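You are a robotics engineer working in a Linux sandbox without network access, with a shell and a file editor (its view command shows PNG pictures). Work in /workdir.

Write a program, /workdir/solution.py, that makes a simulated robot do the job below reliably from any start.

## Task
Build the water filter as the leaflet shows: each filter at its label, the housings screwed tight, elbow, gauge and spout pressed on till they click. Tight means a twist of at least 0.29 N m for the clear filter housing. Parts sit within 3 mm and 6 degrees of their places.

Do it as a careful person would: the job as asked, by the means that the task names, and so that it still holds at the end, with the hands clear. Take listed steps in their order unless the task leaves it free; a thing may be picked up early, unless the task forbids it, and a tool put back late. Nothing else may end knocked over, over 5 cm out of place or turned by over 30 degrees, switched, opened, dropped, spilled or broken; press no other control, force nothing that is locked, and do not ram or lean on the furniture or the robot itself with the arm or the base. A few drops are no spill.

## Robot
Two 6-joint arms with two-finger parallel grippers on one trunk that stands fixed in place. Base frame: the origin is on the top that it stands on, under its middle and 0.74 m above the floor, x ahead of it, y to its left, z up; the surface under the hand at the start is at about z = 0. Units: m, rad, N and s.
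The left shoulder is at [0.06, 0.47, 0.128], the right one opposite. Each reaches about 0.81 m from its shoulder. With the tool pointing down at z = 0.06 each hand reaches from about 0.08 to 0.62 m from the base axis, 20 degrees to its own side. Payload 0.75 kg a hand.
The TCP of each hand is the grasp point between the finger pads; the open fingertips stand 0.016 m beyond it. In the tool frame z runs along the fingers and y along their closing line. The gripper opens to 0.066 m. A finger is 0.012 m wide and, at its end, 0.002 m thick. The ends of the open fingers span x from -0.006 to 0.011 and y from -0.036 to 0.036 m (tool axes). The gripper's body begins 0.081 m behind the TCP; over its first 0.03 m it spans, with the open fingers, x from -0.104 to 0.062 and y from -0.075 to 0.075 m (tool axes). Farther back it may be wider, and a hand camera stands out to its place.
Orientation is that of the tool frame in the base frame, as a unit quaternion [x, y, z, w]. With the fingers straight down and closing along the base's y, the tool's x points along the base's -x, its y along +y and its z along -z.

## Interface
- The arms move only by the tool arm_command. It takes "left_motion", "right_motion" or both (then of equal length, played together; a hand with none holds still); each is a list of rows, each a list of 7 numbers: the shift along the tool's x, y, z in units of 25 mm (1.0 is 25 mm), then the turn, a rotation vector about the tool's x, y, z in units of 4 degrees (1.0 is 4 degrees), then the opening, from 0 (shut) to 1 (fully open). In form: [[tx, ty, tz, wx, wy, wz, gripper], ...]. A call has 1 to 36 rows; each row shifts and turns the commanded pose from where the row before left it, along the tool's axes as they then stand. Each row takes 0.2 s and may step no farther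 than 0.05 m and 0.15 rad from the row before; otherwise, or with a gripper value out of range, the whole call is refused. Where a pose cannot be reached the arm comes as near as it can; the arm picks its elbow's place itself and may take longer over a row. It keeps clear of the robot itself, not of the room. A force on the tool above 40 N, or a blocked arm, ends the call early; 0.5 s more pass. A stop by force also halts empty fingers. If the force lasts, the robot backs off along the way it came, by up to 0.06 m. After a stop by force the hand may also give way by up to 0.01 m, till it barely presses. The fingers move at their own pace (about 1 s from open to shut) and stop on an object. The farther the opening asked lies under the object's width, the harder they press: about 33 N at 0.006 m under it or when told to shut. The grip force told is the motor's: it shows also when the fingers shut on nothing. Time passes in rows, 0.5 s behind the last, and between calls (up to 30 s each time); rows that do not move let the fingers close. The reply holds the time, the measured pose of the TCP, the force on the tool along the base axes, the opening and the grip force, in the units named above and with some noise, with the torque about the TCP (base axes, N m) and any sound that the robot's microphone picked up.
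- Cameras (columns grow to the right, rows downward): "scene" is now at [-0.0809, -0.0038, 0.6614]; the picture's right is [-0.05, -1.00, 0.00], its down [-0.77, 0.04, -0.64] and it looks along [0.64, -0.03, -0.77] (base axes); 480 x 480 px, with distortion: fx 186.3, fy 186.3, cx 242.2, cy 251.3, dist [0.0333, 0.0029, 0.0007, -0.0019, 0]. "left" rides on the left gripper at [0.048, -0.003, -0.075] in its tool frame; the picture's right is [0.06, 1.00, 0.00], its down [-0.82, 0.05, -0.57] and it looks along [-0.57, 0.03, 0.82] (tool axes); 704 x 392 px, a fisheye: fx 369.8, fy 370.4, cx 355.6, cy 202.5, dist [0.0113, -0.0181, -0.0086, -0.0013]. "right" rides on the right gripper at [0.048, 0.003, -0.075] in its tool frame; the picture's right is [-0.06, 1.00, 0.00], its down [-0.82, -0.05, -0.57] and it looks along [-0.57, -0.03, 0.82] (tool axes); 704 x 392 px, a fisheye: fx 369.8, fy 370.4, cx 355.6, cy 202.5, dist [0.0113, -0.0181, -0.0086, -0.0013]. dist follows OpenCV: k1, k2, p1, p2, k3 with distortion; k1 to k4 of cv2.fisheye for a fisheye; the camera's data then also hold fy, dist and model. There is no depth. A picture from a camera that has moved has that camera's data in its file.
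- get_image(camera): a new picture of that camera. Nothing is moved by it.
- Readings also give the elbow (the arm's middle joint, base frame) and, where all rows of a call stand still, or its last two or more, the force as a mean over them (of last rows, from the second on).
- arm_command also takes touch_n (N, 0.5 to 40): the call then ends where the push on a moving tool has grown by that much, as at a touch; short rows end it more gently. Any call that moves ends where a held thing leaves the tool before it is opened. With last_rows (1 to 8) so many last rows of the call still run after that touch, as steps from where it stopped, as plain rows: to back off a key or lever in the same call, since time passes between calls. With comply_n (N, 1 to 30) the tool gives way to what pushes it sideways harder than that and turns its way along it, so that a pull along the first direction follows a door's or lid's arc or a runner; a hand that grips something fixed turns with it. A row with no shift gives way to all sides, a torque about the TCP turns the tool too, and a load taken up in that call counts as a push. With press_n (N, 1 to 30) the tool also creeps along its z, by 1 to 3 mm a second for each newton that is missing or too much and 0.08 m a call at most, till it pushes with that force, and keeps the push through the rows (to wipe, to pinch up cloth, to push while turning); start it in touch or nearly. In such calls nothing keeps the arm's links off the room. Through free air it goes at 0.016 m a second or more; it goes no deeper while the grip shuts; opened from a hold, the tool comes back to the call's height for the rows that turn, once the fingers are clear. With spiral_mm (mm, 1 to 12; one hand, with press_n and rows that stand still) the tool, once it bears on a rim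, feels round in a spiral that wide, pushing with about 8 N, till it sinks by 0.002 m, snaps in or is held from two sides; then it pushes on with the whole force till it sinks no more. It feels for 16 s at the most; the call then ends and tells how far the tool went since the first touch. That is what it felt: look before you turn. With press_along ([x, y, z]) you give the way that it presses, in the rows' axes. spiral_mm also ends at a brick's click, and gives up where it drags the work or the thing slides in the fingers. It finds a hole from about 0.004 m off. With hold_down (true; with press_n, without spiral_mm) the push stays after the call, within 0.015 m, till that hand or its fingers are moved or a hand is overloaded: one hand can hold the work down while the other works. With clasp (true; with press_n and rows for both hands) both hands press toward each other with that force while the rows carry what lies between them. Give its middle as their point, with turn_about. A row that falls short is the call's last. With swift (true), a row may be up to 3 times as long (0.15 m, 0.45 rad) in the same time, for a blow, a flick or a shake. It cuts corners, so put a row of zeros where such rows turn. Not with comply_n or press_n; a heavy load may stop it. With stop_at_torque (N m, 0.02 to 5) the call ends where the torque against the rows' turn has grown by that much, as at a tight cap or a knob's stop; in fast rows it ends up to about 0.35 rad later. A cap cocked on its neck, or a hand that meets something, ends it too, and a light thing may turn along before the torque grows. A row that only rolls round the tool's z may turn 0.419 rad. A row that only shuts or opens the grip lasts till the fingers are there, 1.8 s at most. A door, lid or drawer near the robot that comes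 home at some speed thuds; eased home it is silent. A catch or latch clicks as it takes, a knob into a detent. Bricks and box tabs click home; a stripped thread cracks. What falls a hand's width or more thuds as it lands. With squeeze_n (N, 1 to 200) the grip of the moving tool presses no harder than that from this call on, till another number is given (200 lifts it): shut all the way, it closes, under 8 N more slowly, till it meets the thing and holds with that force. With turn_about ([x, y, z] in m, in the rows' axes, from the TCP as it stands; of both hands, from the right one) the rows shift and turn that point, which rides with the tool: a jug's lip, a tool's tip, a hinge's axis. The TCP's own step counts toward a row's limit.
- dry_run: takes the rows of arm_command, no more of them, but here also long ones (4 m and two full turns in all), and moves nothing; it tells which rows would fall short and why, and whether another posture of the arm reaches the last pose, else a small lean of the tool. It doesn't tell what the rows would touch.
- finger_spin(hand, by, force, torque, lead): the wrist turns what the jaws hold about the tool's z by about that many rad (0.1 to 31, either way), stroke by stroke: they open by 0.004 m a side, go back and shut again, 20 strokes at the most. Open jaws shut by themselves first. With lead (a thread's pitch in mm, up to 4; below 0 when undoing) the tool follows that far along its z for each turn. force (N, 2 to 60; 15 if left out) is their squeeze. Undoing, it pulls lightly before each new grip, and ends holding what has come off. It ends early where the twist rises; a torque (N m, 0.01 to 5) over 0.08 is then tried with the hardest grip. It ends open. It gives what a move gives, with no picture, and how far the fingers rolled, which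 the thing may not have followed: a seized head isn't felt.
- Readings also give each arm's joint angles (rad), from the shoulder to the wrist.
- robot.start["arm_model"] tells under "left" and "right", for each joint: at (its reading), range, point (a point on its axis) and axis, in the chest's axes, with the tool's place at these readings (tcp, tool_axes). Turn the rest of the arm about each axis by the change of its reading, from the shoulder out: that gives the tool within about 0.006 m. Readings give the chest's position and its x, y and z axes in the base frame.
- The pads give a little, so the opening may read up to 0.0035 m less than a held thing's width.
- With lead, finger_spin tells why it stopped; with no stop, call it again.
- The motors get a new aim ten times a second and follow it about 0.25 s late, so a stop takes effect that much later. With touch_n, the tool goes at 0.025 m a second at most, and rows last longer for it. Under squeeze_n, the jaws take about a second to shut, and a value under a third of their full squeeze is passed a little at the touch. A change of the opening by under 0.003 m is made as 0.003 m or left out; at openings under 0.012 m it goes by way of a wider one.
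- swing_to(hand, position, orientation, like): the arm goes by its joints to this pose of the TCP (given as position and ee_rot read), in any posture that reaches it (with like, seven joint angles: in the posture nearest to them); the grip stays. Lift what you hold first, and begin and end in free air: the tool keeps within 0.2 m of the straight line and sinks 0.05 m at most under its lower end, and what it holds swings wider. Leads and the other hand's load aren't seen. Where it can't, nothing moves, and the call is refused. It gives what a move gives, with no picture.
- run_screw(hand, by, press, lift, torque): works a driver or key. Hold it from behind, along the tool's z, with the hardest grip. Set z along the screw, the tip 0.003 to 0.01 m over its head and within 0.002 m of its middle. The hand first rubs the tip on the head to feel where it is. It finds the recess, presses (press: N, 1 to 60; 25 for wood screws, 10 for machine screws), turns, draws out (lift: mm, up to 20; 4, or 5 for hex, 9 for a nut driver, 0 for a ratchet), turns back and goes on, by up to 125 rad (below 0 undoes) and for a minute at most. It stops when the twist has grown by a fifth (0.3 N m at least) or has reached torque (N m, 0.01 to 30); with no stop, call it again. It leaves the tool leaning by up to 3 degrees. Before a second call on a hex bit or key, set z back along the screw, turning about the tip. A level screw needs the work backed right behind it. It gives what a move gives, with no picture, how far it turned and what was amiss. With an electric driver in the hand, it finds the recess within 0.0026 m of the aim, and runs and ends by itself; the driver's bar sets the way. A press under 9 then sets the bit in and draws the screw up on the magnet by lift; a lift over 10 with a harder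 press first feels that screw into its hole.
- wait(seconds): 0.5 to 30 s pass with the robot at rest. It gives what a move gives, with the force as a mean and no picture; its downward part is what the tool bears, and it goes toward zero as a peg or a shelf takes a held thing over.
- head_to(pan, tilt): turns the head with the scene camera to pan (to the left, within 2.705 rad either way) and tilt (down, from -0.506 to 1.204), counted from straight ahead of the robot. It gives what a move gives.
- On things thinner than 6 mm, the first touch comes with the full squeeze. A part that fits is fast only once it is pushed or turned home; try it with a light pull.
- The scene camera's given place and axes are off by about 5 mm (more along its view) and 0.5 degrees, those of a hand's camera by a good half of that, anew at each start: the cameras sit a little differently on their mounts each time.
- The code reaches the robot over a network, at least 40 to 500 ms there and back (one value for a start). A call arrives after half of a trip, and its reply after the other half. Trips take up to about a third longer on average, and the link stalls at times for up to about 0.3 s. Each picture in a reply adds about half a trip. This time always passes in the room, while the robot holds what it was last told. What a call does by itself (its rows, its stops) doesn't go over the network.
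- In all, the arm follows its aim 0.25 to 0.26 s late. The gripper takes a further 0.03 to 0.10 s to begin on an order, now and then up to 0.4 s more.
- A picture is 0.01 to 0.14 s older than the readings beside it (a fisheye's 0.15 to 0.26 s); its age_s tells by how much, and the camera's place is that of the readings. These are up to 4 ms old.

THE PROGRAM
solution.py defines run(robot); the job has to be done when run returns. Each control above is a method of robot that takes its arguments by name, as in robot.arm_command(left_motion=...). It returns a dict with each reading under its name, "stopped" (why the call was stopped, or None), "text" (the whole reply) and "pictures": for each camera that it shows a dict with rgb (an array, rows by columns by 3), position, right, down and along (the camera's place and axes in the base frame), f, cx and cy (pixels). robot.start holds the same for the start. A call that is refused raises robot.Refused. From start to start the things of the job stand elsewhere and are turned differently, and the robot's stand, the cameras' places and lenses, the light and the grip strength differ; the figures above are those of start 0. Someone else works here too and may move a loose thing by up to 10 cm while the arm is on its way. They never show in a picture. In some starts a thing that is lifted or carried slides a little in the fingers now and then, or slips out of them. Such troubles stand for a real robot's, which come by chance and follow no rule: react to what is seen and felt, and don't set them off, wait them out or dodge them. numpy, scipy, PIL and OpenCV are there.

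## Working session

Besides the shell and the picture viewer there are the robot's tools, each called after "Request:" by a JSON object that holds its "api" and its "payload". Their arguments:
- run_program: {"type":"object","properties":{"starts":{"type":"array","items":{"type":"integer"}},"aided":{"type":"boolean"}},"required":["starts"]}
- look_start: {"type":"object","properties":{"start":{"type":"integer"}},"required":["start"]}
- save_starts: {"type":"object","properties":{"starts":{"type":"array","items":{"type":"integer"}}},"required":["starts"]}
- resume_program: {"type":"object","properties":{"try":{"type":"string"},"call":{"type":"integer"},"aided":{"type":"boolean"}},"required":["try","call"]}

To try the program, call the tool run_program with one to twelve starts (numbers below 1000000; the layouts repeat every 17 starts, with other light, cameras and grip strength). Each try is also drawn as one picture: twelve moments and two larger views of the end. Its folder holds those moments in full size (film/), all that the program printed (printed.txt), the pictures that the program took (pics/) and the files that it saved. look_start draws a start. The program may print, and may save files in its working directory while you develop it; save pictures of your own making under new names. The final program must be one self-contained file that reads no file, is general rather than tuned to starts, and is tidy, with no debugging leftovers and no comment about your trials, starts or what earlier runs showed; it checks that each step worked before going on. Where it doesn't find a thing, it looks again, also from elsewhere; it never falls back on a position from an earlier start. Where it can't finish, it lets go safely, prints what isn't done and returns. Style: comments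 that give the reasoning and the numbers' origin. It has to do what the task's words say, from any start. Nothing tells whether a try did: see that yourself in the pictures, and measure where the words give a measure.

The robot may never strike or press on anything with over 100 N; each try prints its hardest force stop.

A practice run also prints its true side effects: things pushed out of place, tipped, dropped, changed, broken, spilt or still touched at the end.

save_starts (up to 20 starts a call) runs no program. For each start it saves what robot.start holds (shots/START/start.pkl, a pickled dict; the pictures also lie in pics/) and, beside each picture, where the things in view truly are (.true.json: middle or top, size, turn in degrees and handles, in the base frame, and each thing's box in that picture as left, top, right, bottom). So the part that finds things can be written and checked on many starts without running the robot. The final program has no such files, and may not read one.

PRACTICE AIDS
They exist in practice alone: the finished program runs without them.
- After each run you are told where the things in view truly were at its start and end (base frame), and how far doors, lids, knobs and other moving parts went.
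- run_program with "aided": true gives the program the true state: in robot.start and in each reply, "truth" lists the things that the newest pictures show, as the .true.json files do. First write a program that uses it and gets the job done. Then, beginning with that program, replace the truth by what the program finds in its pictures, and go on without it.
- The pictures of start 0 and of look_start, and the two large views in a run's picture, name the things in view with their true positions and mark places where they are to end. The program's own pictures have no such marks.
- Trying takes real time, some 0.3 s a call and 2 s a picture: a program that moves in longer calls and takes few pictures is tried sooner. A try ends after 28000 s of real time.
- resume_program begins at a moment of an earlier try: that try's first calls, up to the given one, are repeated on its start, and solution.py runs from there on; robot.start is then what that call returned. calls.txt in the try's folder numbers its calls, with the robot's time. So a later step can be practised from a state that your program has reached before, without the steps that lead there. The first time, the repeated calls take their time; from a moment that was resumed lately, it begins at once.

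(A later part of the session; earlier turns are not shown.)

Request:
{"api": "run_program", "payload": {"starts": [118,106,107,108,109]}}

```text
start 118: the program ran to its end; ended at 1334 s after 909 calls; force stops 0; side effects: none; picture: runs/034_start118/film.png
truly, at the start (base frame, m): filter base middle [0.287, 0.018, 0.034], turned -28.0 degrees; sealing ring middle [0.254, 0.301, 0.014], turned -95.0 degrees; white sediment filter middle [0.339, -0.311, 0.054], turned -7.0 degrees; sealing ring middle [0.343, 0.292, 0.014], turned -95.0 degrees; black carbon filter middle [0.463, -0.277, 0.054], turned -85.0 degrees; sealing ring middle [0.433, 0.284, 0.014], turned -95.0 degrees; orange resin filter middle [0.292, -0.192, 0.05], turned -137.0 degrees; clear filter housing middle [0.263, 0.396, 0.065], turned -95.0 degrees; clear filter housing middle [0.352, 0.388, 0.065], turned -95.0 degrees; clear filter housing middle [0.442, 0.379, 0.065], turned -95.0 degrees; inlet elbow middle [0.286, -0.385, 0.022], turned -85.0 degrees; pressure gauge middle [0.351, -0.38, 0.022], turned -85.0 degrees; swan neck spout middle [0.479, -0.374, 0.098], turned 95.0 degrees; grey tray middle [0.348, 0.34, 0.007], turned -95.0 degrees; grey tray middle [0.377, -0.333, 0.01], turned -85.0 degrees; water filter leaflet middle [0.618, 0.021, 0.133], turned -89.0 degrees
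truly, at the end (base frame, m): filter base middle [0.284, 0.011, 0.034], turned -30.0 degrees; sealing ring middle [0.291, 0.021, 0.036], turned -167.0 degrees; white sediment filter middle [0.213, 0.068, 0.102], turned 82.0 degrees; sealing ring middle [0.213, 0.067, 0.036], turned 131.0 degrees; black carbon filter middle [0.291, 0.022, 0.102], turned 5.0 degrees; sealing ring middle [0.369, -0.024, 0.036], turned -159.0 degrees; orange resin filter middle [0.368, -0.023, 0.102], turned -89.0 degrees; clear filter housing middle [0.213, 0.067, 0.099], turned -133.0 degrees; clear filter housing middle [0.291, 0.021, 0.099], turned -117.0 degrees; clear filter housing middle [0.368, -0.024, 0.099], turned -162.0 degrees; inlet elbow middle [0.146, 0.127, 0.052], turned -29.0 degrees; pressure gauge middle [0.128, 0.08, 0.052], turned -31.0 degrees; swan neck spout middle [0.42, -0.092, 0.129], turned -31.0 degrees; grey tray middle [0.348, 0.34, 0.007], turned -95.0 degrees; grey tray middle [0.377, -0.333, 0.01], turned -85.0 degrees; folded teal t-shirt middle [0.183, 0.771, 0.03], turned -89.0 degrees
elbow: the elbow caught on an edge
elbow: the elbow isn't where it should be
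The water filter is built.

start 106: the program ran to its end; ended at 1178 s after 752 calls; force stops 0; side effects: none; picture: runs/034_start106/film.png
truly, at the start (base frame, m): filter base middle [0.285, 0.022, 0.034], turned -141.0 degrees; sealing ring middle [0.285, 0.311, 0.014], turned -91.0 degrees; white sediment filter middle [0.399, -0.303, 0.054], turned -94.0 degrees; sealing ring middle [0.375, 0.309, 0.014], turned -91.0 degrees; black carbon filter middle [0.468, -0.267, 0.054], turned -90.0 degrees; sealing ring middle [0.465, 0.308, 0.014], turned -91.0 degrees; orange resin filter middle [0.278, -0.297, 0.054], turned 93.0 degrees; clear filter housing middle [0.287, 0.407, 0.065], turned -91.0 degrees; clear filter housing middle [0.377, 0.405, 0.065], turned -91.0 degrees; clear filter housing middle [0.467, 0.404, 0.065], turned -91.0 degrees; inlet elbow middle [0.283, -0.359, 0.022], turned -90.0 degrees; pressure gauge middle [0.348, -0.36, 0.022], turned -90.0 degrees; swan neck spout middle [0.475, -0.365, 0.098], turned 90.0 degrees; grey tray middle [0.378, -0.315, 0.01], turned -90.0 degrees; grey tray middle [0.376, 0.357, 0.007], turned -91.0 degrees; water filter leaflet middle [0.623, 0.015, 0.133], turned -90.0 degrees
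truly, at the end (base frame, m): filter base middle [0.286, 0.022, 0.034], turned -141.0 degrees; sealing ring middle [0.222, -0.044, 0.036], turned -130.0 degrees; white sediment filter middle [0.364, 0.07, 0.102], turned 20.0 degrees; sealing ring middle [0.363, 0.069, 0.036], turned 160.0 degrees; black carbon filter middle [0.293, 0.013, 0.102], turned -5.0 degrees; sealing ring middle [0.293, 0.013, 0.036], turned 144.0 degrees; orange resin filter middle [0.223, -0.044, 0.102], turned 177.0 degrees; clear filter housing middle [0.223, -0.044, 0.099], turned 4.0 degrees; clear filter housing middle [0.363, 0.07, 0.099], turned -12.0 degrees; clear filter housing middle [0.293, 0.013, 0.099], turned -117.0 degrees; inlet elbow middle [0.443, 0.111, 0.052], turned -141.0 degrees; pressure gauge middle [0.405, 0.145, 0.052], turned -140.0 degrees; swan neck spout middle [0.141, -0.069, 0.129], turned -142.0 degrees; grey tray middle [0.376, 0.355, 0.007], turned -90.0 degrees; grey tray middle [0.379, -0.315, 0.01], turned -90.0 degrees; folded teal t-shirt middle [0.184, 0.771, 0.03], turned -89.0 degrees
The water filter is built.

start 107: the program ran to its end; ended at 1086 s after 774 calls; force stops 0; side effects: none; picture: runs/034_start107/film.png
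truly, at the start (base frame, m): filter base middle [0.272, 0.011, 0.034], turned -44.0 degrees; sealing ring middle [0.235, 0.31, 0.014], turned -90.0 degrees; white sediment filter middle [0.313, -0.246, 0.054], turned -73.0 degrees; sealing ring middle [0.325, 0.309, 0.014], turned -90.0 degrees; black carbon filter middle [0.418, -0.267, 0.054], turned -90.0 degrees; sealing ring middle [0.415, 0.309, 0.014], turned -90.0 degrees; orange resin filter middle [0.265, -0.302, 0.054], turned 178.0 degrees; clear filter housing middle [0.235, 0.406, 0.065], turned -90.0 degrees; clear filter housing middle [0.325, 0.405, 0.065], turned -90.0 degrees; clear filter housing middle [0.415, 0.405, 0.065], turned -90.0 degrees; inlet elbow middle [0.233, -0.359, 0.022], turned -90.0 degrees; pressure gauge middle [0.298, -0.36, 0.022], turned -90.0 degrees; swan neck spout middle [0.425, -0.365, 0.098], turned 90.0 degrees; grey tray middle [0.328, -0.315, 0.01], turned -90.0 degrees; water filter leaflet middle [0.58, 0.023, 0.133], turned -90.0 degrees; grey tray middle [0.325, 0.357, 0.007], turned -90.0 degrees
truly, at the end (base frame, m): filter base middle [0.272, 0.011, 0.034], turned -45.0 degrees; sealing ring middle [0.216, 0.083, 0.036], turned -46.0 degrees; white sediment filter middle [0.216, 0.083, 0.102], turned -56.0 degrees; sealing ring middle [0.346, -0.043, 0.036], turned 163.0 degrees; black carbon filter middle [0.28, 0.019, 0.102], turned -119.0 degrees; sealing ring middle [0.281, 0.019, 0.036], turned -118.0 degrees; orange resin filter middle [0.345, -0.044, 0.102], turned 179.0 degrees; clear filter housing middle [0.281, 0.019, 0.099], turned -112.0 degrees; clear filter housing middle [0.217, 0.082, 0.099], turned 175.0 degrees; clear filter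 housing middle [0.345, -0.044, 0.099], turned 130.0 degrees; inlet elbow middle [0.166, 0.157, 0.052], turned -44.0 degrees; pressure gauge middle [0.137, 0.116, 0.052], turned -45.0 degrees; swan neck spout middle [0.379, -0.123, 0.129], turned -45.0 degrees; grey tray middle [0.327, 0.354, 0.007], turned -89.0 degrees; grey tray middle [0.327, -0.315, 0.01], turned -90.0 degrees; folded teal t-shirt middle [0.134, 0.771, 0.03], turned -89.0 degrees
The water filter is built.

start 108: the program ran to its end; ended at 1150 s after 807 calls; force stops 0; side effects: none; picture: runs/034_start108/film.png
truly, at the start (base frame, m): filter base middle [0.311, 0.011, 0.034], turned -134.0 degrees; sealing ring middle [0.275, 0.295, 0.014], turned -90.0 degrees; white sediment filter middle [0.367, -0.248, 0.054], turned 152.0 degrees; sealing ring middle [0.365, 0.296, 0.014], turned -90.0 degrees; black carbon filter middle [0.472, -0.267, 0.054], turned -88.0 degrees; sealing ring middle [0.455, 0.296, 0.014], turned -90.0 degrees; orange resin filter middle [0.288, -0.244, 0.054], turned 43.0 degrees; clear filter housing middle [0.275, 0.391, 0.065], turned -90.0 degrees; clear filter housing middle [0.365, 0.392, 0.065], turned -90.0 degrees; clear filter housing middle [0.455, 0.392, 0.065], turned -90.0 degrees; inlet elbow middle [0.29, -0.365, 0.022], turned -88.0 degrees; pressure gauge middle [0.355, -0.364, 0.022], turned -88.0 degrees; swan neck spout middle [0.483, -0.364, 0.098], turned 92.0 degrees; grey tray middle [0.384, -0.318, 0.01], turned -88.0 degrees; grey tray middle [0.365, 0.344, 0.007], turned -90.0 degrees; water filter leaflet middle [0.623, 0.015, 0.133], turned -90.0 degrees
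truly, at the end (base frame, m): filter base middle [0.311, 0.012, 0.034], turned -134.0 degrees; sealing ring middle [0.319, 0.003, 0.036], turned -146.0 degrees; white sediment filter middle [0.382, 0.068, 0.102], turned 124.0 degrees; sealing ring middle [0.258, -0.061, 0.036], turned -144.0 degrees; black carbon filter middle [0.32, 0.003, 0.102], turned -26.0 degrees; sealing ring middle [0.382, 0.069, 0.036], turned 153.0 degrees; orange resin filter middle [0.258, -0.062, 0.102], turned 60.0 degrees; clear filter housing middle [0.319, 0.003, 0.099], turned -108.0 degrees; clear filter housing middle [0.382, 0.068, 0.099], turned -138.0 degrees; clear filter housing middle [0.257, -0.062, 0.099], turned -4.0 degrees; inlet elbow middle [0.455, 0.12, 0.052], turned -134.0 degrees; pressure gauge middle [0.414, 0.148, 0.052], turned -133.0 degrees; swan neck spout middle [0.178, -0.097, 0.129], turned -134.0 degrees; grey tray middle [0.365, 0.342, 0.007], turned -89.0 degrees; grey tray middle [0.386, -0.316, 0.01], turned -87.0 degrees; folded teal t-shirt middle [0.184, 0.771, 0.03], turned -89.0 degrees
elbow: the elbow isn't where it should be
The water filter is built.

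start 109: the program ran to its end; ended at 1222 s after 758 calls; force stops 0; side effects: none; picture: runs/034_start109/film.png
truly, at the start (base frame, m): filter base middle [0.295, -0.066, 0.034], turned 11.0 degrees; sealing ring middle [0.269, 0.302, 0.014], turned -91.0 degrees; white sediment filter middle [0.369, -0.291, 0.054], turned -87.0 degrees; sealing ring middle [0.359, 0.3, 0.014], turned -91.0 degrees; black carbon filter middle [0.459, -0.286, 0.054], turned -87.0 degrees; sealing ring middle [0.449, 0.299, 0.014], turned -91.0 degrees; orange resin filter middle [0.303, -0.306, 0.054], turned -17.0 degrees; clear filter housing middle [0.271, 0.398, 0.065], turned -91.0 degrees; clear filter housing middle [0.361, 0.396, 0.065], turned -91.0 degrees; clear filter housing middle [0.451, 0.395, 0.065], turned -91.0 degrees; inlet elbow middle [0.279, -0.388, 0.022], turned -87.0 degrees; pressure gauge middle [0.344, -0.386, 0.022], turned -87.0 degrees; swan neck spout middle [0.472, -0.384, 0.098], turned 93.0 degrees; grey tray middle [0.371, -0.339, 0.01], turned -87.0 degrees; grey tray middle [0.36, 0.348, 0.007], turned -91.0 degrees; water filter leaflet middle [0.63, 0.01, 0.133], turned -90.0 degrees
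truly, at the end (base frame, m): filter base middle [0.295, -0.066, 0.034], turned 11.0 degrees; sealing ring middle [0.205, -0.072, 0.036], turned -16.0 degrees; white sediment filter middle [0.205, -0.072, 0.102], turned 0.0 degrees; sealing ring middle [0.293, -0.054, 0.036], turned -124.0 degrees; black carbon filter middle [0.292, -0.055, 0.102], turned -75.0 degrees; sealing ring middle [0.38, -0.036, 0.036], turned 149.0 degrees; orange resin filter middle [0.381, -0.037, 0.102], turned 40.0 degrees; clear filter housing middle [0.293, -0.054, 0.099], turned 136.0 degrees; clear filter housing middle [0.204, -0.071, 0.099], turned -100.0 degrees; clear filter housing middle [0.381, -0.037, 0.099], turned 44.0 degrees; inlet elbow middle [0.114, -0.071, 0.052], turned 11.0 degrees; pressure gauge middle [0.132, -0.118, 0.052], turned 10.0 degrees; swan neck spout middle [0.466, -0.052, 0.129], turned 12.0 degrees; grey tray middle [0.362, 0.347, 0.007], turned -91.0 degrees; grey tray middle [0.371, -0.339, 0.01], turned -87.0 degrees; folded teal t-shirt middle [0.184, 0.771, 0.03], turned -89.0 degrees
The water filter is built.
```

```bash
cd /workdir; cat /tmp/x2.py; cat dev/sheet2.py; grep -n "click" runs/034_start118/calls.txt | head; sed -n 600,604p runs/034_start118/calls.txt | cut -c1-200; grep -n "spiral" runs/034_start1*/calls.txt | cut -c1-200
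```

```text
import sys,pickle;sys.path.insert(0,'/tmp')
from x1 import *
np.set_printoptions(precision=2)
run=sys.argv[1]
C=pickle.load(open('/workdir/runs/031_start62/calls.pkl','rb'))
class R: start=dict(C[0][2])
A={s:Arm(Link(R),s) for s in('left','right')}
print(A['left'].upper,A['left'].fore,A['left'].hand,A['left'].crook,A['right'].ends.tolist())
for s in A:
    p=json.load(open(f'/workdir/runs/{run}/pics/000_{s}.json'))
P=[int(l.split()[0]) for l in open(f'/workdir/runs/{run}/calls.txt') if 'get_image' in l]
for n in P:
    if not int(sys.argv[2])<=n<=int(sys.argv[3]): continue
    p=pic(run,n);a=A[p['side']]
    tool=camera_pose(p)@inverse(a.mount);q=a.unchain(tool);print(n,p['side'],(tool[:3,3]/MM).round(),'z',tool[:3,2],'q',q,'bend %.2f'%(q[2]-a.crook))
import sys,glob,cv2,numpy as np
run=sys.argv[1];ims=[];d=f'runs/{run}'
F=sorted((f for f in glob.glob(d+'/pics/*.png') if not f.split('/')[-1].startswith('000')),key=lambda f:int(f.split('/')[-1].split('_')[0]))
P=[int(l.split()[0]) for l in open(d+'/calls.txt') if 'get_image' in l]
for n in sys.argv[3:]:
    f=F[P.index(int(n))];im=cv2.imread(f);im=cv2.resize(im,(704,392));cv2.putText(im,n+' '+f.split('/')[-1],(5,20),0,0.7,(0,255,255),2);ims.append(im)
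while len(ims)%2: ims.append(0*ims[0])
cv2.imwrite(sys.argv[2],np.vstack([np.hstack(ims[i:i+2]) for i in range(0,len(ims),2)]))
600 849.4 s arm_command
601 849.5 s get_image
602 849.7 s get_image
603 855.8 s arm_command
604 855.9 s get_image
```

View /workdir/runs/034_start118/film.png

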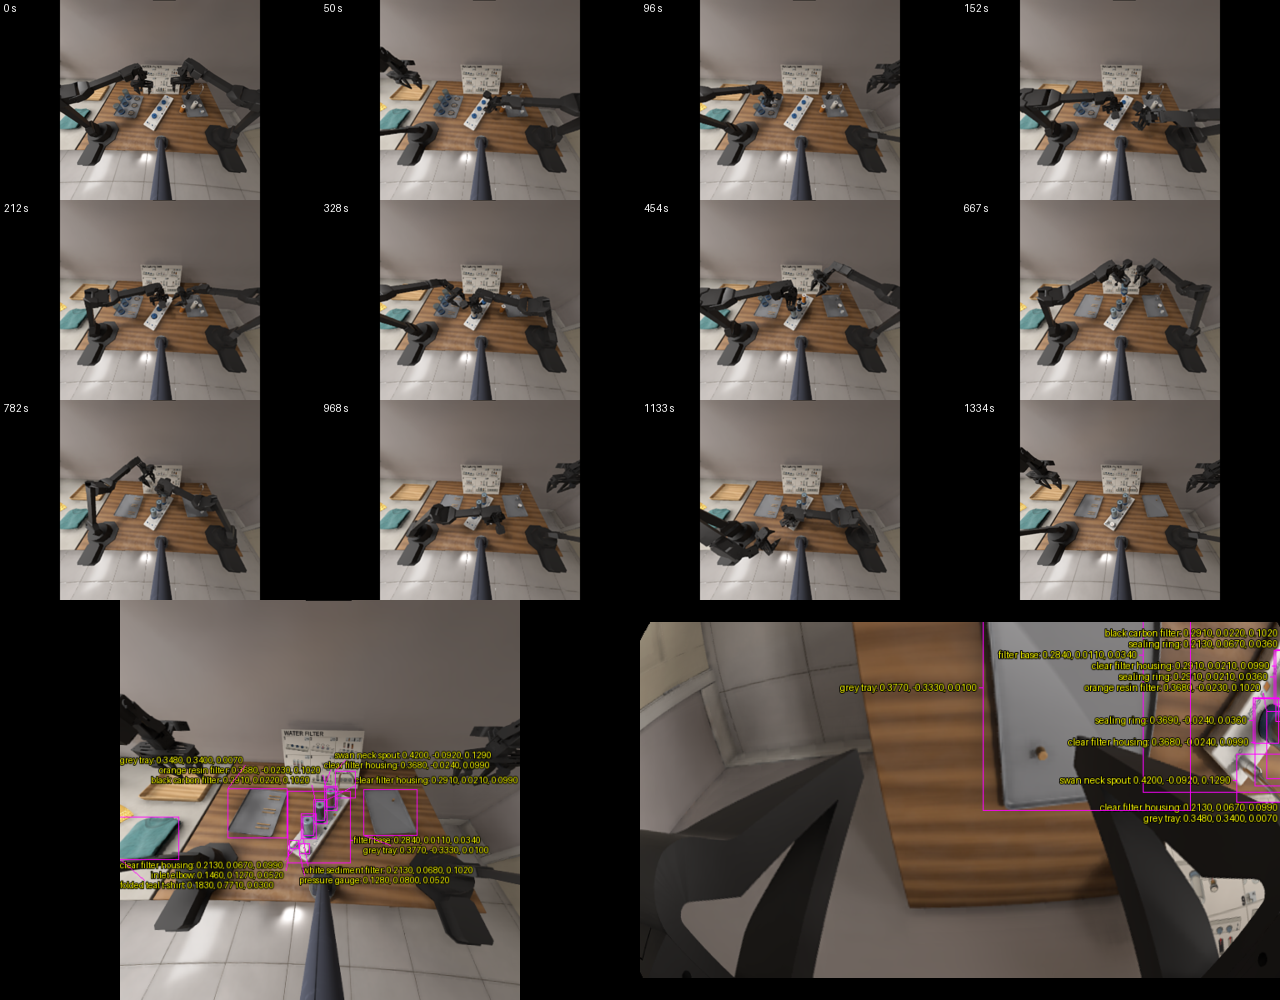

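```bash
cd /workdir; export OMP_NUM_THREADS=1 OPENBLAS_NUM_THREADS=1; python3 /tmp/x2.py 034_start118 600 909 | cut -c1-60; echo; python3 /tmp/x2.py 034_start108 590 720 | cut -c1-60
```

```text
0.30585717254954153 0.2999642312009883 0.19972325853540443 0
601 right [365. -21. 185.] z [ 0.22  0.04 -0.98] q [ 1.04  0
602 left [441. 102. 224.] z [-0.32 -0.51 -0.8 ] q [-0.54  0.
604 right [ 289. -389.   96.] z [-0.03 -0.01 -1.  ] q [ 0.34
612 right [162. -83.  65.] z [-0.01 -0.   -1.  ] q [1.31 0.2
623 left [155. -88. 104.] z [-0.02 -0.01 -1.  ] q [-1.39  0.
634 left [151. 125. 119.] z [-0.02  0.   -1.  ] q [-1.3   0.
635 right [288.  11. 188.] z [-0.46  0.37 -0.8 ] q [ 0.9   0
637 right [131. -51. 186.] z [ 0.09  0.56 -0.82] q [ 1.4  -0
640 left [158. 115.  98.] z [-0.1   0.06 -0.99] q [-1.26  0.
641 right [131. -52. 185.] z [ 0.09  0.56 -0.82] q [ 1.4  -0
643 right [179.  -8. 126.] z [-0.14  0.74 -0.66] q [ 1.13  0
656 left [122. -80.  68.] z [ 0.05  0.06 -1.  ] q [-1.48  0.
666 left [166. -61.  92.] z [-0.44 -0.25 -0.86] q [-1.19  0.
669 right [113. -77. 263.] z [-0.19  0.05 -0.98] q [1.34 0.1
671 right [ 130. -152.  254.] z [-0.02 -0.02 -1.  ] q [ 1.34
673 right [212. -78. 255.] z [-0.01 -0.01 -1.  ] q [ 1.2   0
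676 left [202. -77.  79.] z [-0.27 -0.   -0.96] q [-1.23  0.
684 left [150. 141. 110.] z [ 0.95 -0.21 -0.22] q [-1.91  0.
685 right [150.  51. 194.] z [ 0.02  0.19 -0.98] q [1.4  0.4
693 left [154. 141.  89.] z [ 0.92 -0.31 -0.24] q [-1.89  0.
694 right [150.  51. 194.] z [ 0.02  0.19 -0.98] q [1.4  0.4
699 left [155. 141.  72.] z [ 0.91 -0.31 -0.26] q [-1.89  0.
700 right [150.  52. 194.] z [ 0.02  0.19 -0.98] q [1.4  0.4
704 left [104. 158.  85.] z [ 0.91 -0.32 -0.26] q [-2.08  0.
705 right [150.  52. 194.] z [ 0.02  0.19 -0.98] q [1.4  0.4
708 left [139. 149. 125.] z [ 0.31 -0.16 -0.94] q [-1.51 -0.
709 right [131. -54. 184.] z [ 0.09  0.56 -0.83] q [ 1.4  -0
717 left [140. 134.  75.] z [ 0.2   0.24 -0.95] q [-1.47  0.
718 right [130. -55. 184.] z [ 0.09  0.56 -0.83] q [ 1.4  -0
722 left [125. 122. 124.] z [ 0.19  0.26 -0.95] q [-1.51  0.
723 right [130. -55. 184.] z [ 0.09  0.56 -0.82] q [ 1.4  -0
726 left [151. 123. 134.] z [-0.02  0.01 -1.  ] q [-1.31  0.
727 right [189. -49. 186.] z [-0.11  0.57 -0.81] q [ 1.11 -0
735 left [154. 125.  76.] z [ 0.01 -0.04 -1.  ] q [-1.3   0.
736 right [190. -48. 186.] z [-0.12  0.57 -0.81] q [ 1.11 -0
738 left [154. 125.  76.] z [ 0.01 -0.04 -1.  ] q [-1.3   0.
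739 right [190. -48. 186.] z [-0.12  0.57 -0.81] q [ 1.11 -0
750 left [151. 126. 130.] z [ 0.   -0.04 -1.  ] q [-1.31  0.
751 right [190. -48. 186.] z [-0.12  0.57 -0.81] q [ 1.11 -0
753 right [ 355. -381.   94.] z [-0.05  0.02 -1.  ] q [ 0.27
762 right [133.  77. 119.] z [-0.01 -0.02 -1.  ] q [1.43 0.8
763 left [ 31. 175. 122.] z [ 0.55 -0.46 -0.69] q [-2.17 -0.
771 right [133.  76.  94.] z [-0.02 -0.01 -1.  ] q [1.43 0.7
772 left [ 31. 175. 122.] z [ 0.55 -0.46 -0.69] q [-2.17 -0.
776 right [133.  76.  78.] z [-0.02 -0.02 -1.  ] q [1.43 0.7
777 left [ 31. 175. 122.] z [ 0.55 -0.46 -0.69] q [-2.17 -0.
788 right [133.  75. 129.] z [-0.02 -0.01 -1.  ] q [1.43 0.7
789 left [ 31. 175. 122.] z [ 0.55 -0.46 -0.69] q [-2.17 -0.
791 right [ 454. -325.  102.] z [-0.16 -0.8  -0.57] q [ 0.62
802 right [451. -58. 141.] z [-0.45  0.68 -0.58] q [ 0.52  0
803 left [412.  88. 226.] z [ 0.09 -0.59 -0.81] q [-0.67  0.
805 left [266. -58. 193.] z [ 0.72  0.   -0.7 ] q [-1.45  0.
808 right [451. -57. 118.] z [-0.49  0.66 -0.56] q [ 0.52  0
809 left [266. -58. 194.] z [ 0.72  0.   -0.7 ] q [-1.45  0.
811 left [412.  88. 223.] z [ 0.09 -0.59 -0.8 ] q [-0.67  0.
815 right [450. -57. 105.] z [-0.49  0.67 -0.56] q [ 0.52  0
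816 left [412.  88. 224.] z [ 0.09 -0.59 -0.8 ] q [-0.67  0.
818 left [265. -51. 185.] z [ 0.71 -0.   -0.7 ] q [-1.45  0.
822 right [476. -93. 135.] z [-0.49  0.67 -0.56] q [ 0.44  0
823 left [265. -51. 183.] z [ 0.71  0.   -0.7 ] q [-1.45  0.
825 left [462.  84. 218.] z [-0.1  -0.59 -0.8 ] q [-0.57  0.
828 right [ 469. -100.  134.] z [-0.41  0.73 -0.54] q [ 0.43
829 left [461.  82. 218.] z [-0.11 -0.6  -0.79] q [-0.57  0.
831 left [263. -59. 180.] z [ 0.72  0.   -0.7 ] q [-1.46  0.
840 right [452. -57. 100.] z [-0.61  0.56 -0.56] q [ 0.53  1
841 left [263. -59. 181.] z [ 0.72 -0.   -0.7 ] q [-1.46  0.
843 left [417.  84. 219.] z [ 0.1  -0.59 -0.8 ] q [-0.67  0.
845 right [451. -57. 100.] z [-0.59  0.58 -0.56] q [ 0.53  1
846 left [417.  84. 219.] z [ 0.1  -0.59 -0.8 ] q [-0.67  0.
848 left [267. -55. 186.] z [ 0.72 -0.   -0.7 ] q [-1.45  0.
850 right [450. -59. 103.] z [-0.62  0.55 -0.56] q [ 0.53  1
851 left [267. -55. 186.] z [ 0.72 -0.   -0.7 ] q [-1.45  0.
853 left [414.  80. 220.] z [ 0.09 -0.59 -0.8 ] q [-0.68  0.
865 right [ 455. -105.  133.] z [-0.68  0.49 -0.55] q [ 0.47
866 left [414.  81. 222.] z [ 0.09 -0.6  -0.8 ] q [-0.68  0.
868 left [265. -58. 182.] z [ 0.72 -0.   -0.69] q [-1.46  0.
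871 left [416. -32. 211.] z [ 0.37 -0.66 -0.65] q [-0.92  0.
872 right [ 463. -226.  221.] z [-0.12  0.58 -0.8 ] q [ 0.29
874 right [ 298. -137.  215.] z [ 0.53  0.19 -0.82] q [ 1.15
885 left [439. -58. 181.] z [ 0.17 -0.81 -0.56] q [-0.81  0.
886 right [ 298. -137.  216.] z [ 0.53  0.19 -0.82] q [ 1.15
888 right [ 462. -224.  220.] z [-0.11  0.57 -0.81] q [ 0.3 
890 left [440. -59. 179.] z [ 0.19 -0.8  -0.56] q [-0.82  0.
891 right [ 462. -224.  220.] z [-0.11  0.57 -0.81] q [ 0.3 
893 right [287. -85. 217.] z [ 0.57 -0.01 -0.82] q [ 1.28  0
904 left [429. -15. 212.] z [ 0.18 -0.8  -0.57] q [-0.77  0.
905 right [287. -85. 216.] z [ 0.57 -0.02 -0.82] q [ 1.28  0
907 right [ 463. -220.  220.] z [-0.12  0.58 -0.81] q [ 0.3 

0.30585717254954153 0.2999642312009883 0.19972325853540443 0
608 right [265. -69. 191.] z [-0.04 -0.05 -1.  ] q [ 1.09  0
609 left [173. 103. 264.] z [ 0.32 -0.5  -0.81] q [-1.39 -0.
611 right [ 290. -374.   98.] z [-0.02 -0.   -1.  ] q [ 0.39
614 right [ 272. -303.  252.] z [-0.05 -0.01 -1.  ] q [ 0.65
616 right [ 221. -406.  253.] z [-0.03 -0.   -1.  ] q [ 0.37
618 right [ 334. -435.  248.] z [-0.05 -0.   -1.  ] q [ 0.12
620 right [ 298. -274.  102.] z [-0.03 -0.01 -1.  ] q [ 0.68
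633 right [205.  40.  68.] z [-0.02 -0.03 -1.  ] q [ 1.29  0
643 left [193.  43.  93.] z [ 0.01  0.03 -1.  ] q [-1.28  0.
657 left [450. 116. 112.] z [ 0.    0.04 -1.  ] q [-0.75  0.
658 right [481. -17. 125.] z [-0.17  0.73 -0.67] q [ 0.6   0
666 left [450. 113.  91.] z [ 0.01  0.04 -1.  ] q [-0.76  0.
667 right [482. -17. 124.] z [-0.17  0.73 -0.66] q [ 0.59  0
675 left [450. 111.  89.] z [ 0.    0.04 -1.  ] q [-0.76  0.
676 right [482. -17. 124.] z [-0.17  0.73 -0.66] q [ 0.59  0
681 left [449. 112.  75.] z [-0.    0.04 -1.  ] q [-0.75  0.
682 right [482. -17. 124.] z [-0.17  0.73 -0.66] q [ 0.59  0
692 left [452. 108. 124.] z [-0.01  0.05 -1.  ] q [-0.76  0.
693 right [482. -17. 123.] z [-0.17  0.73 -0.66] q [ 0.59  0
695 right [ 359. -365.   89.] z [-0.06 -0.01 -1.  ] q [ 0.33
703 right [140.  -5.  63.] z [-0.02 -0.03 -1.  ] q [ 1.4   0
713 left [141.   2.  82.] z [ 0.02  0.05 -1.  ] q [-1.41  0.
```

```bash
cd /workdir; python3 dev/sheet2.py 034_start118 /tmp/a.png 612 623 634 635 637 640 641 643; python3 dev/sheet2.py 034_start118 /tmp/b.png 656 666 676 684 685 700
```

```text
(no output)
```

View /tmp/a.png

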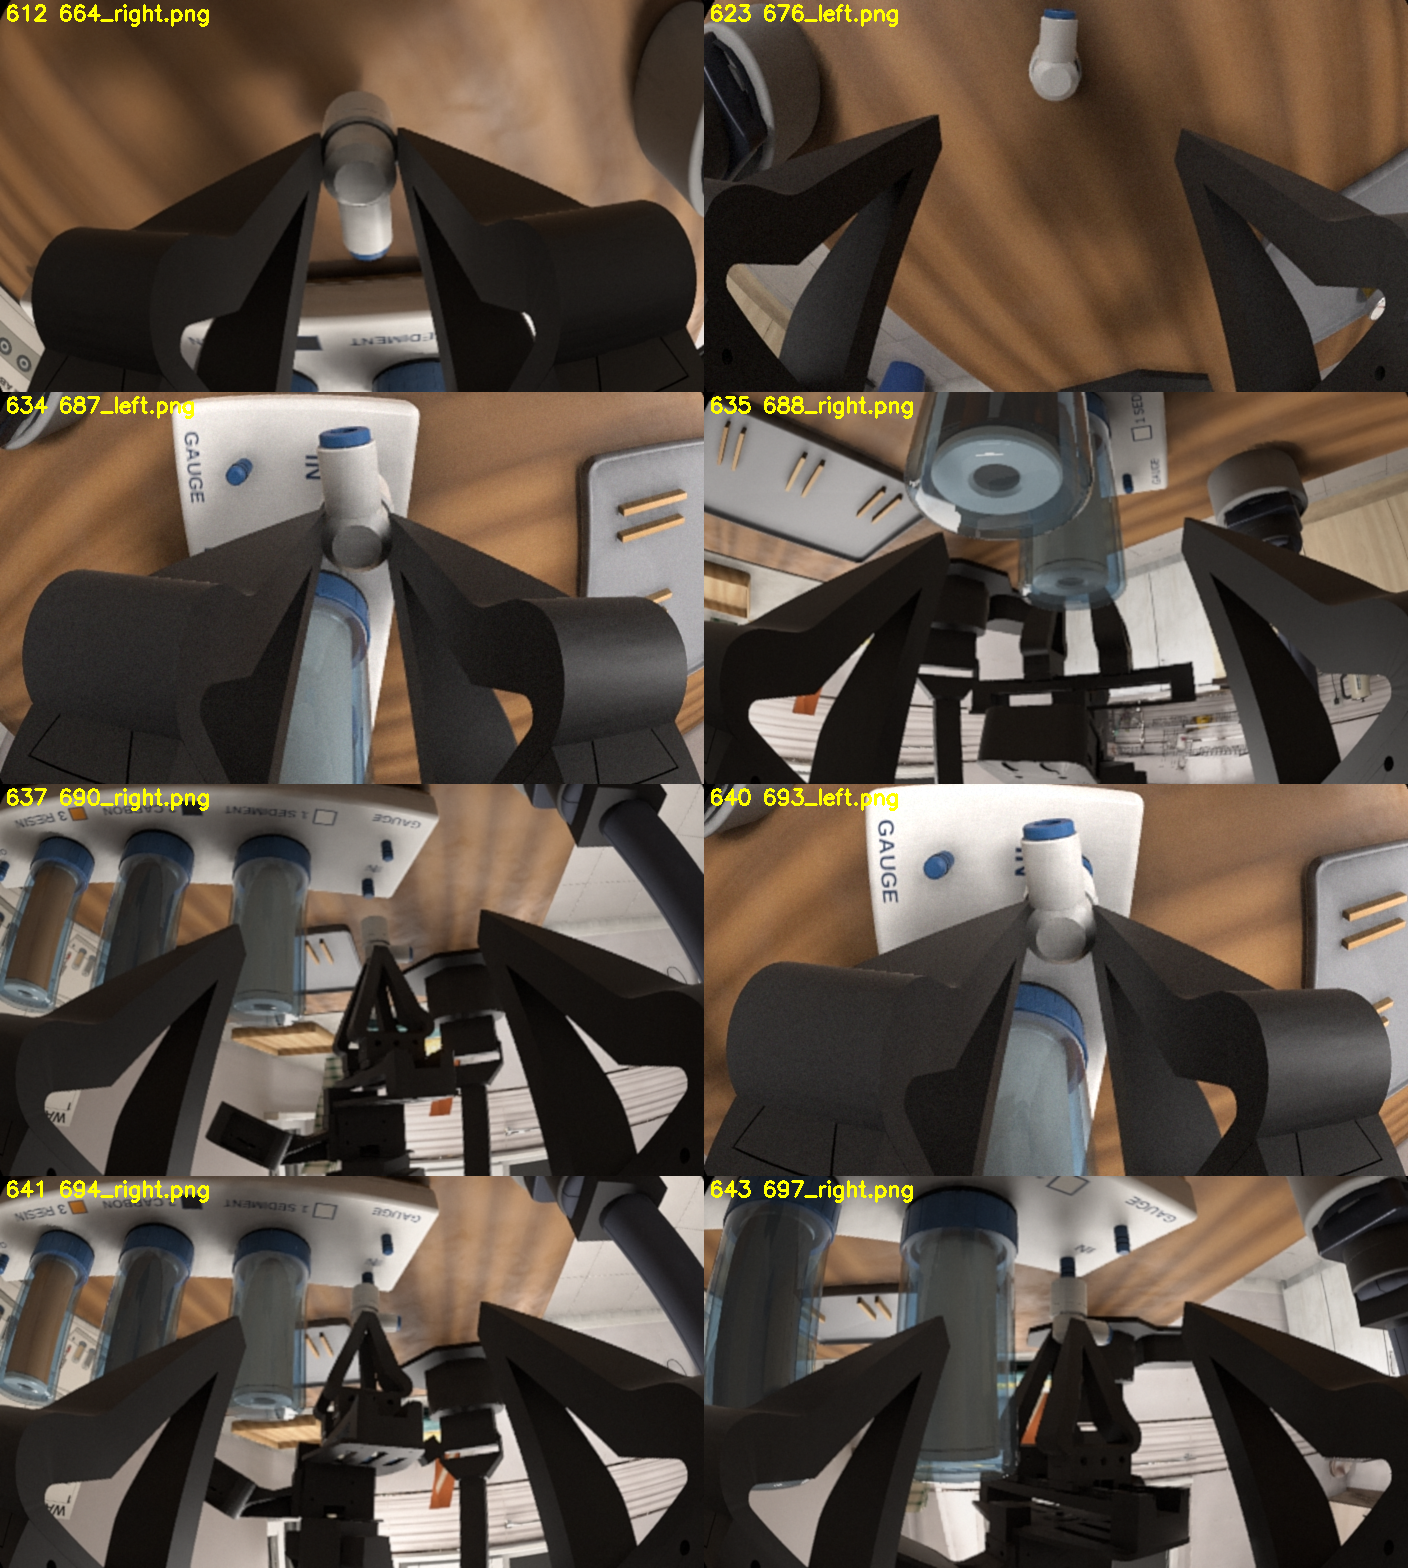

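View /tmp/b.png

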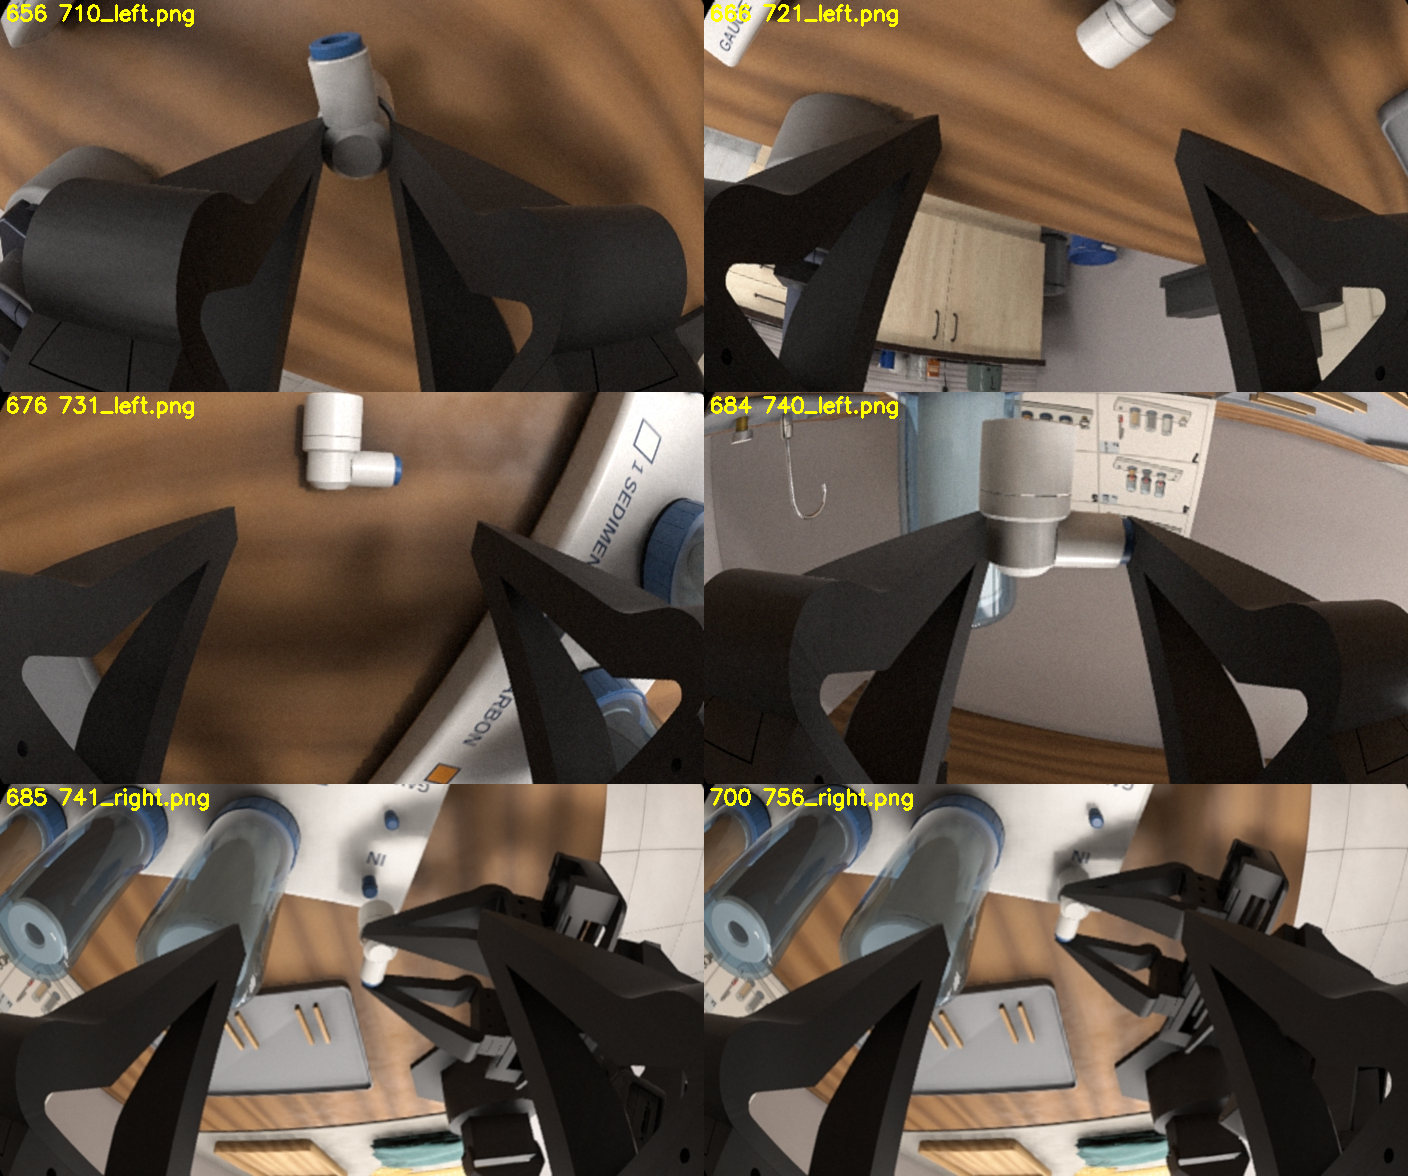

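```bash
cd /workdir; cat /tmp/x1.py; for d in runs/*start33 runs/*start67; do echo $d; sed -n '/STEP elbow/,/STEP gauge/p' $d/out.txt | grep -E "plan|inspect|station|face|gripped|TROUBLE" | cut -c1-170; done; grep -n "def feel_for_hole" -A22 src/30_arm.py; grep -n "def creep" -A45 src/30_arm.py;  grep -n "def sees" -A14 src/30_arm.py
```

```text
import sys,glob,json,numpy as np
from PIL import Image
exec(open('/workdir/solution.py').read())
np.set_printoptions(precision=1,suppress=True,linewidth=200)
def pic(run,n):
    d=f'/workdir/runs/{run}'
    F=sorted((f for f in glob.glob(d+'/pics/*.png') if not f.split('/')[-1].startswith('000')),key=lambda f:int(f.split('/')[-1].split('_')[0]))
    P=[int(l.split()[0]) for l in open(d+'/calls.txt') if 'get_image' in l]
    f=F[P.index(n)];p=json.load(open(f[:-3]+'json'));p['rgb']=np.array(Image.open(f))[...,:3];p['side']=f.split('_')[-1][:-4];return p
if __name__=='__main__':
  mount=np.eye(4);mount[:3,3]=.048,.003,-.075;mount[:3,:3]=Rotation.from_matrix(np.array([[-0.06,1,0],[-.82,-.05,-.57],[-.57,-.03,.82]]).T).as_matrix()
  for n in (538,545,557):
    p=pic('032_start101',n);c=camera_pose(p);tool=c@inverse(mount);print(n,p['side'],tool[:3,3]/MM,'z',tool[:3,2]*10,'x',tool[:3,0]*10)
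  p=pic('032_start101',545);c=camera_pose(p);tool=c@inverse(mount)
  v=View(p,c,[apply(tool,finger(s,.0165)) for s in(1,-1)])
  t=Thing('e',ELBOW);R=[]
  for g in range(8):
    for dz in (0,6,12):
      for ch in SCATTER[:8]:
        t.pose=nudge(shift(z=-dz*MM)@tool@inverse(ELBOW.grips[g]),ch*spread(2,2,4,4));r=fit([(t,t.pose,spread(4,4,8,8))],[v],[t],(12,7,4,3));R.append((r.evidence,r.share,g,t.pose))
  R.sort(key=lambda r:-r[0])
  for e,s,g,P in R[:8]: print('%.1f %.2f'%(e,s),g,P[:3,3]/MM,'lean %.1f'%(lean_of(P)/DEG),P[:3,2]*10,'pad in part',apply(inverse(P)@tool,[PAD])[0]/MM)
runs/020_start33
[562 881s]  plan elbow right grip 26 0 turn 3  [inf 6.4]
[564 890s]    inspect 1 elbow 0.67 at [ 291.6 -394.9    3.5] lean 0.7 yaw -84.2 ERR [ 0.1 -2.6 -0.5] 0.6
[569 897s]   gripped gap 12.7 32.5 [-0.9 -0.4  1.7]
[570 899s]   face left [240.  32.   1.] cost 3.1
[574 908s]    inspect 2 onbase elbow 0.42 at [-176.2   12.4   75.9] lean 3.5 yaw 47.0 ERR [-2.6 -5.1 -2.1] 1.0 tilt 14
[574 908s]    inspect 2 onbase elbow 0.67 at [-177.2   19.4   77.7] lean 13.4 yaw 45.5 ERR [-3.7  1.9 -0.3] -0.5 tilt 14
[581 915s]    inspect 2 onbase elbow 0.66 at [-169.6   18.6   52.2] lean 0.2 yaw 44.7 ERR [-0.2  0.3  0.2] -0.3 tilt 1
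[581 915s]   station 52 miss [0.6 0.3 0.2]
[586 919s]    inspect 2 onbase elbow 0.71 at [-169.7   18.5   37.3] lean 1.4 yaw 44.9 ERR [-0.2  0.1  1.3] -1.1 tilt 2
[591 925s]    inspect 2 onbase elbow 0.66 at [-170.4   18.6   35.6] lean 0.8 yaw 49.4 ERR [-0.6 -0.2  0.6] 0.4
[591 925s]  plan turn elbow left grip 20 0 stroke -49 of -49 [ 4.7 14.6]
[591 925s]   face right [100.   32.    1.2] cost 2.4
[595 939s]    inspect 2 onbase elbow 0.65 at [-170.4   18.3   35.9] lean 0.3 yaw 50.2 ERR [-0.5 -0.4  0.9] 1.2
[600 946s]   gripped gap 12.9 33.4 [-0.3  0.4  3.3]
[603 948s]    inspect 2 onbase elbow 0.71 at [-169.8   18.9   36.4] lean 1.0 yaw 1.4 ERR [-0.3 -0.3  0.4] 2.4 tilt 2
[612 959s]    inspect 2 onbase elbow 0.65 at [-170.2   17.8   35.1] lean 0.4 yaw 1.3 ERR [-0.7 -1.7  1.1] 0.3
runs/021_start33
runs/022_start33
runs/031_start67
[646 915s]  plan elbow right grip 4 0 turn 16 RELAY [140. -80.   0.] [ inf 15.5  inf  inf  8.2 22.8  inf  inf  8.1 21.9  inf  inf  8.2 21.9]
[648 922s]    inspect 1 elbow 0.59 at [ 290.  -394.8    2.1] lean 0.6 yaw -84.4 ERR [-2.6 -2.1 -1.9] 0.4
[655 931s]   gripped gap 16.6 33.3 [-0.4  0.1 -0.3]
[658 937s]    inspect 1 elbow 0.73 at [139.3 -80.8  29.5] lean 0.1 yaw -131.8 ERR [-2.5  0.1 -0.5] 0.1 tilt 2
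[670 951s]  plan elbow left grip 0 0 turn 0  [ 1.4 15.7]
[673 960s]    inspect 1 elbow 0.61 at [143.  -82.8   1.5] lean 0.4 yaw -114.2 ERR [-0.2 -0.8  1.5] 5.7
[679 967s]   gripped gap 16.3 33.1 [-0.9  2.  -0.2]
[680 969s]   face right NONE
[681 974s]   face right [80.  32.   1.6] cost 3.3
[684 978s]    inspect 2 onbase elbow 0.61 at [-171.4   19.1   76.7] lean 0.6 yaw 2.7 ERR [1.2 1.1 0.7] 8.7 tilt 1
[688 982s]    inspect 2 onbase elbow 0.71 at [-170.2   17.6   51.4] lean 2.1 yaw -5.8 ERR [ 0.2 -0.1  0.4] 2.2 tilt 1
[688 982s]   station 52 miss [-0.4 -0.2 -0.6]
[693 986s]    inspect 2 onbase elbow 0.77 at [-170.3   18.3   36.2] lean 1.1 yaw -2.4 ERR [0.5 1.1 1.2] -0.4 tilt 2
[696 988s]    inspect 2 onbase elbow 0.79 at [-170.2   18.2   35.7] lean 1.3 yaw -0.3 ERR [0.6 0.7 0.7] -0.3 tilt 1
[706 1000s]    inspect 2 onbase elbow 0.74 at [-169.5   19.1   34.3] lean 2.6 yaw -2.1 ERR [1.3 1.6 0.3] -2.1
285:    def feel_for_hole(self):
286-        """Rub what rests on an edge round in a spiral, till it sinks."""
287-        before = self.tool  #DEV
288-        self.send(np.zeros((3, 6)), spiral_mm=3, press_n=5, press_along=(-self.tool[2, :3]).tolist())
289-        LOG("    spiral", (self.tool - before)[:3, 3] / MM, self.reading("wrist_force"), "sup %.1f" % self.support())  #DEV
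290-        self.slack = self.bearing_down(self.q, self.tool[:3, 3], self.support() / 2) - self.q
291-        self.ease()
292-
293-    def arc(self, centre, angle):
294-        """Joint vectors that turn the tool about an upright axis, starting where it is."""
295-        tool = self.tool
296-        rolling = tool[2, 2] < -np.cos(4 * DEG) and norm(tool[:2, 3] - centre[:2]) < 3 * MM
297-        angles = np.linspace(0, angle, int(abs(angle) / (0.25 if rolling else 0.125)) + 2)
298-        if rolling:
299-            return np.clip(self.q - np.outer(angles, np.eye(6)[5]), *self.ends.T)
300-        return self.joints_near(shift(*centre) @ turn("z", angles) @ shift(*-centre) @ tool)
301-
302-    def twist(self):
303-        """The torque against a clockwise turn: the lesser of what is read about the vertical and
304-        of what the wrist's roll, the joint with the least friction, makes of it."""
305-        moment, axis = self.reading("moment"), self.chain(self.q)[-1][:3, 2]
306-        return min(moment[2], moment @ axis / axis[2])
307-
259:    def creep(self, tool, point=PAD, across=1 * MM, height=1.5 * MM, step=np.inf, firm=7):
260-        """Correct until a point of the tool's frame is where that pose puts it, sinking by at
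261-        most step at a time, or until something bears the hand up with firm newtons.
262-        Gives how far above its goal the point has stayed."""
263-        goal = apply(tool, [point])[0]
264-        for left in range(12, -1, -1):
265-            miss = apply(self.tool, [point])[0] - goal
266-            LOG("    creep", miss / MM, "sup %.1f" % self.support(), "bend %.2f" % (self.q[2] - self.crook), self.slack[1:3] * 1000)  #DEV
267-            if self.support() > firm:
268-                self.ease()
269-                break
270-            # Each correction lands about 0.5 mm off, so the later ones are judged more mildly.
271-            mild = 1 + max(7 - left, 0) / 7
272-            if not left or (abs(miss[2]) < mild * height and norm(miss[:2]) < mild * across):
273-                break
274-            aside = miss[:2] * (norm(miss[:2]) < across)
275-            self.line(shift(*aside, max(miss[2] - step, 0)) @ tool, 4 * MM)
276-        return miss[2]
277-
278-    def ease(self):
279-        """Take back, bit by bit, the part of the command that only presses."""
280-        for _ in range(4):
281-            if self.support() > 4:
282-                self.play([self.q + self.slack - 0.6 * self.support() * self.give(self.q, self.tool[:3, 3])])
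283-                LOG("    ease", self.tool[:3, 3] / MM, "sup %.1f" % self.support())  #DEV
284-
285-    def feel_for_hole(self):
286-        """Rub what rests on an edge round in a spiral, till it sinks."""
287-        before = self.tool  #DEV
288-        self.send(np.zeros((3, 6)), spiral_mm=3, press_n=5, press_along=(-self.tool[2, :3]).tolist())
289-        LOG("    spiral", (self.tool - before)[:3, 3] / MM, self.reading("wrist_force"), "sup %.1f" % self.support())  #DEV
290-        self.slack = self.bearing_down(self.q, self.tool[:3, 3], self.support() / 2) - self.q
291-        self.ease()
292-
293-    def arc(self, centre, angle):
294-        """Joint vectors that turn the tool about an upright axis, starting where it is."""
295-        tool = self.tool
296-        rolling = tool[2, 2] < -np.cos(4 * DEG) and norm(tool[:2, 3] - centre[:2]) < 3 * MM
297-        angles = np.linspace(0, angle, int(abs(angle) / (0.25 if rolling else 0.125)) + 2)
298-        if rolling:
299-            return np.clip(self.q - np.outer(angles, np.eye(6)[5]), *self.ends.T)
300-        return self.joints_near(shift(*centre) @ turn("z", angles) @ shift(*-centre) @ tool)
301-
302-    def twist(self):
303-        """The torque against a clockwise turn: the lesser of what is read about the vertical and
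304-        of what the wrist's roll, the joint with the least friction, makes of it."""
175:    def sees(self, thing, place):
176-        """Whether a part on the base is well within its camera's picture, and near enough to measure."""
177-        ends = lattice(*place[:2, None], PLATE * MM + np.array([0, thing.kind.height]))
178-        x, y, z = apply(inverse(self.tool @ self.eye()), ends).T
179-        return ((np.hypot(x, y) < 0.6 * z) & (z < 0.42)).any()
180-
181-    def clearance(self, q, solids, gap=None, load=True):
182-        """Least distance from arm, hand and load to the solids, for each joint vector."""
183-        gap = self.reading("finger_gap") if gap is None else gap
184-        points = np.vstack([finger(1, gap), finger(-1, gap), HAND_SKIN])
185-        allowance = 0.6 * np.maximum(points[:, 2], 0)  # fingertips are meant to come close
186-        if load and self.held:
187-            points = np.vstack([points, apply(self.hold, self.held.kind.skin)])
188-            allowance = np.pad(allowance, (0, len(points) - len(allowance)))
189-        shoulder, elbow, wrist = self.bones(q)
```

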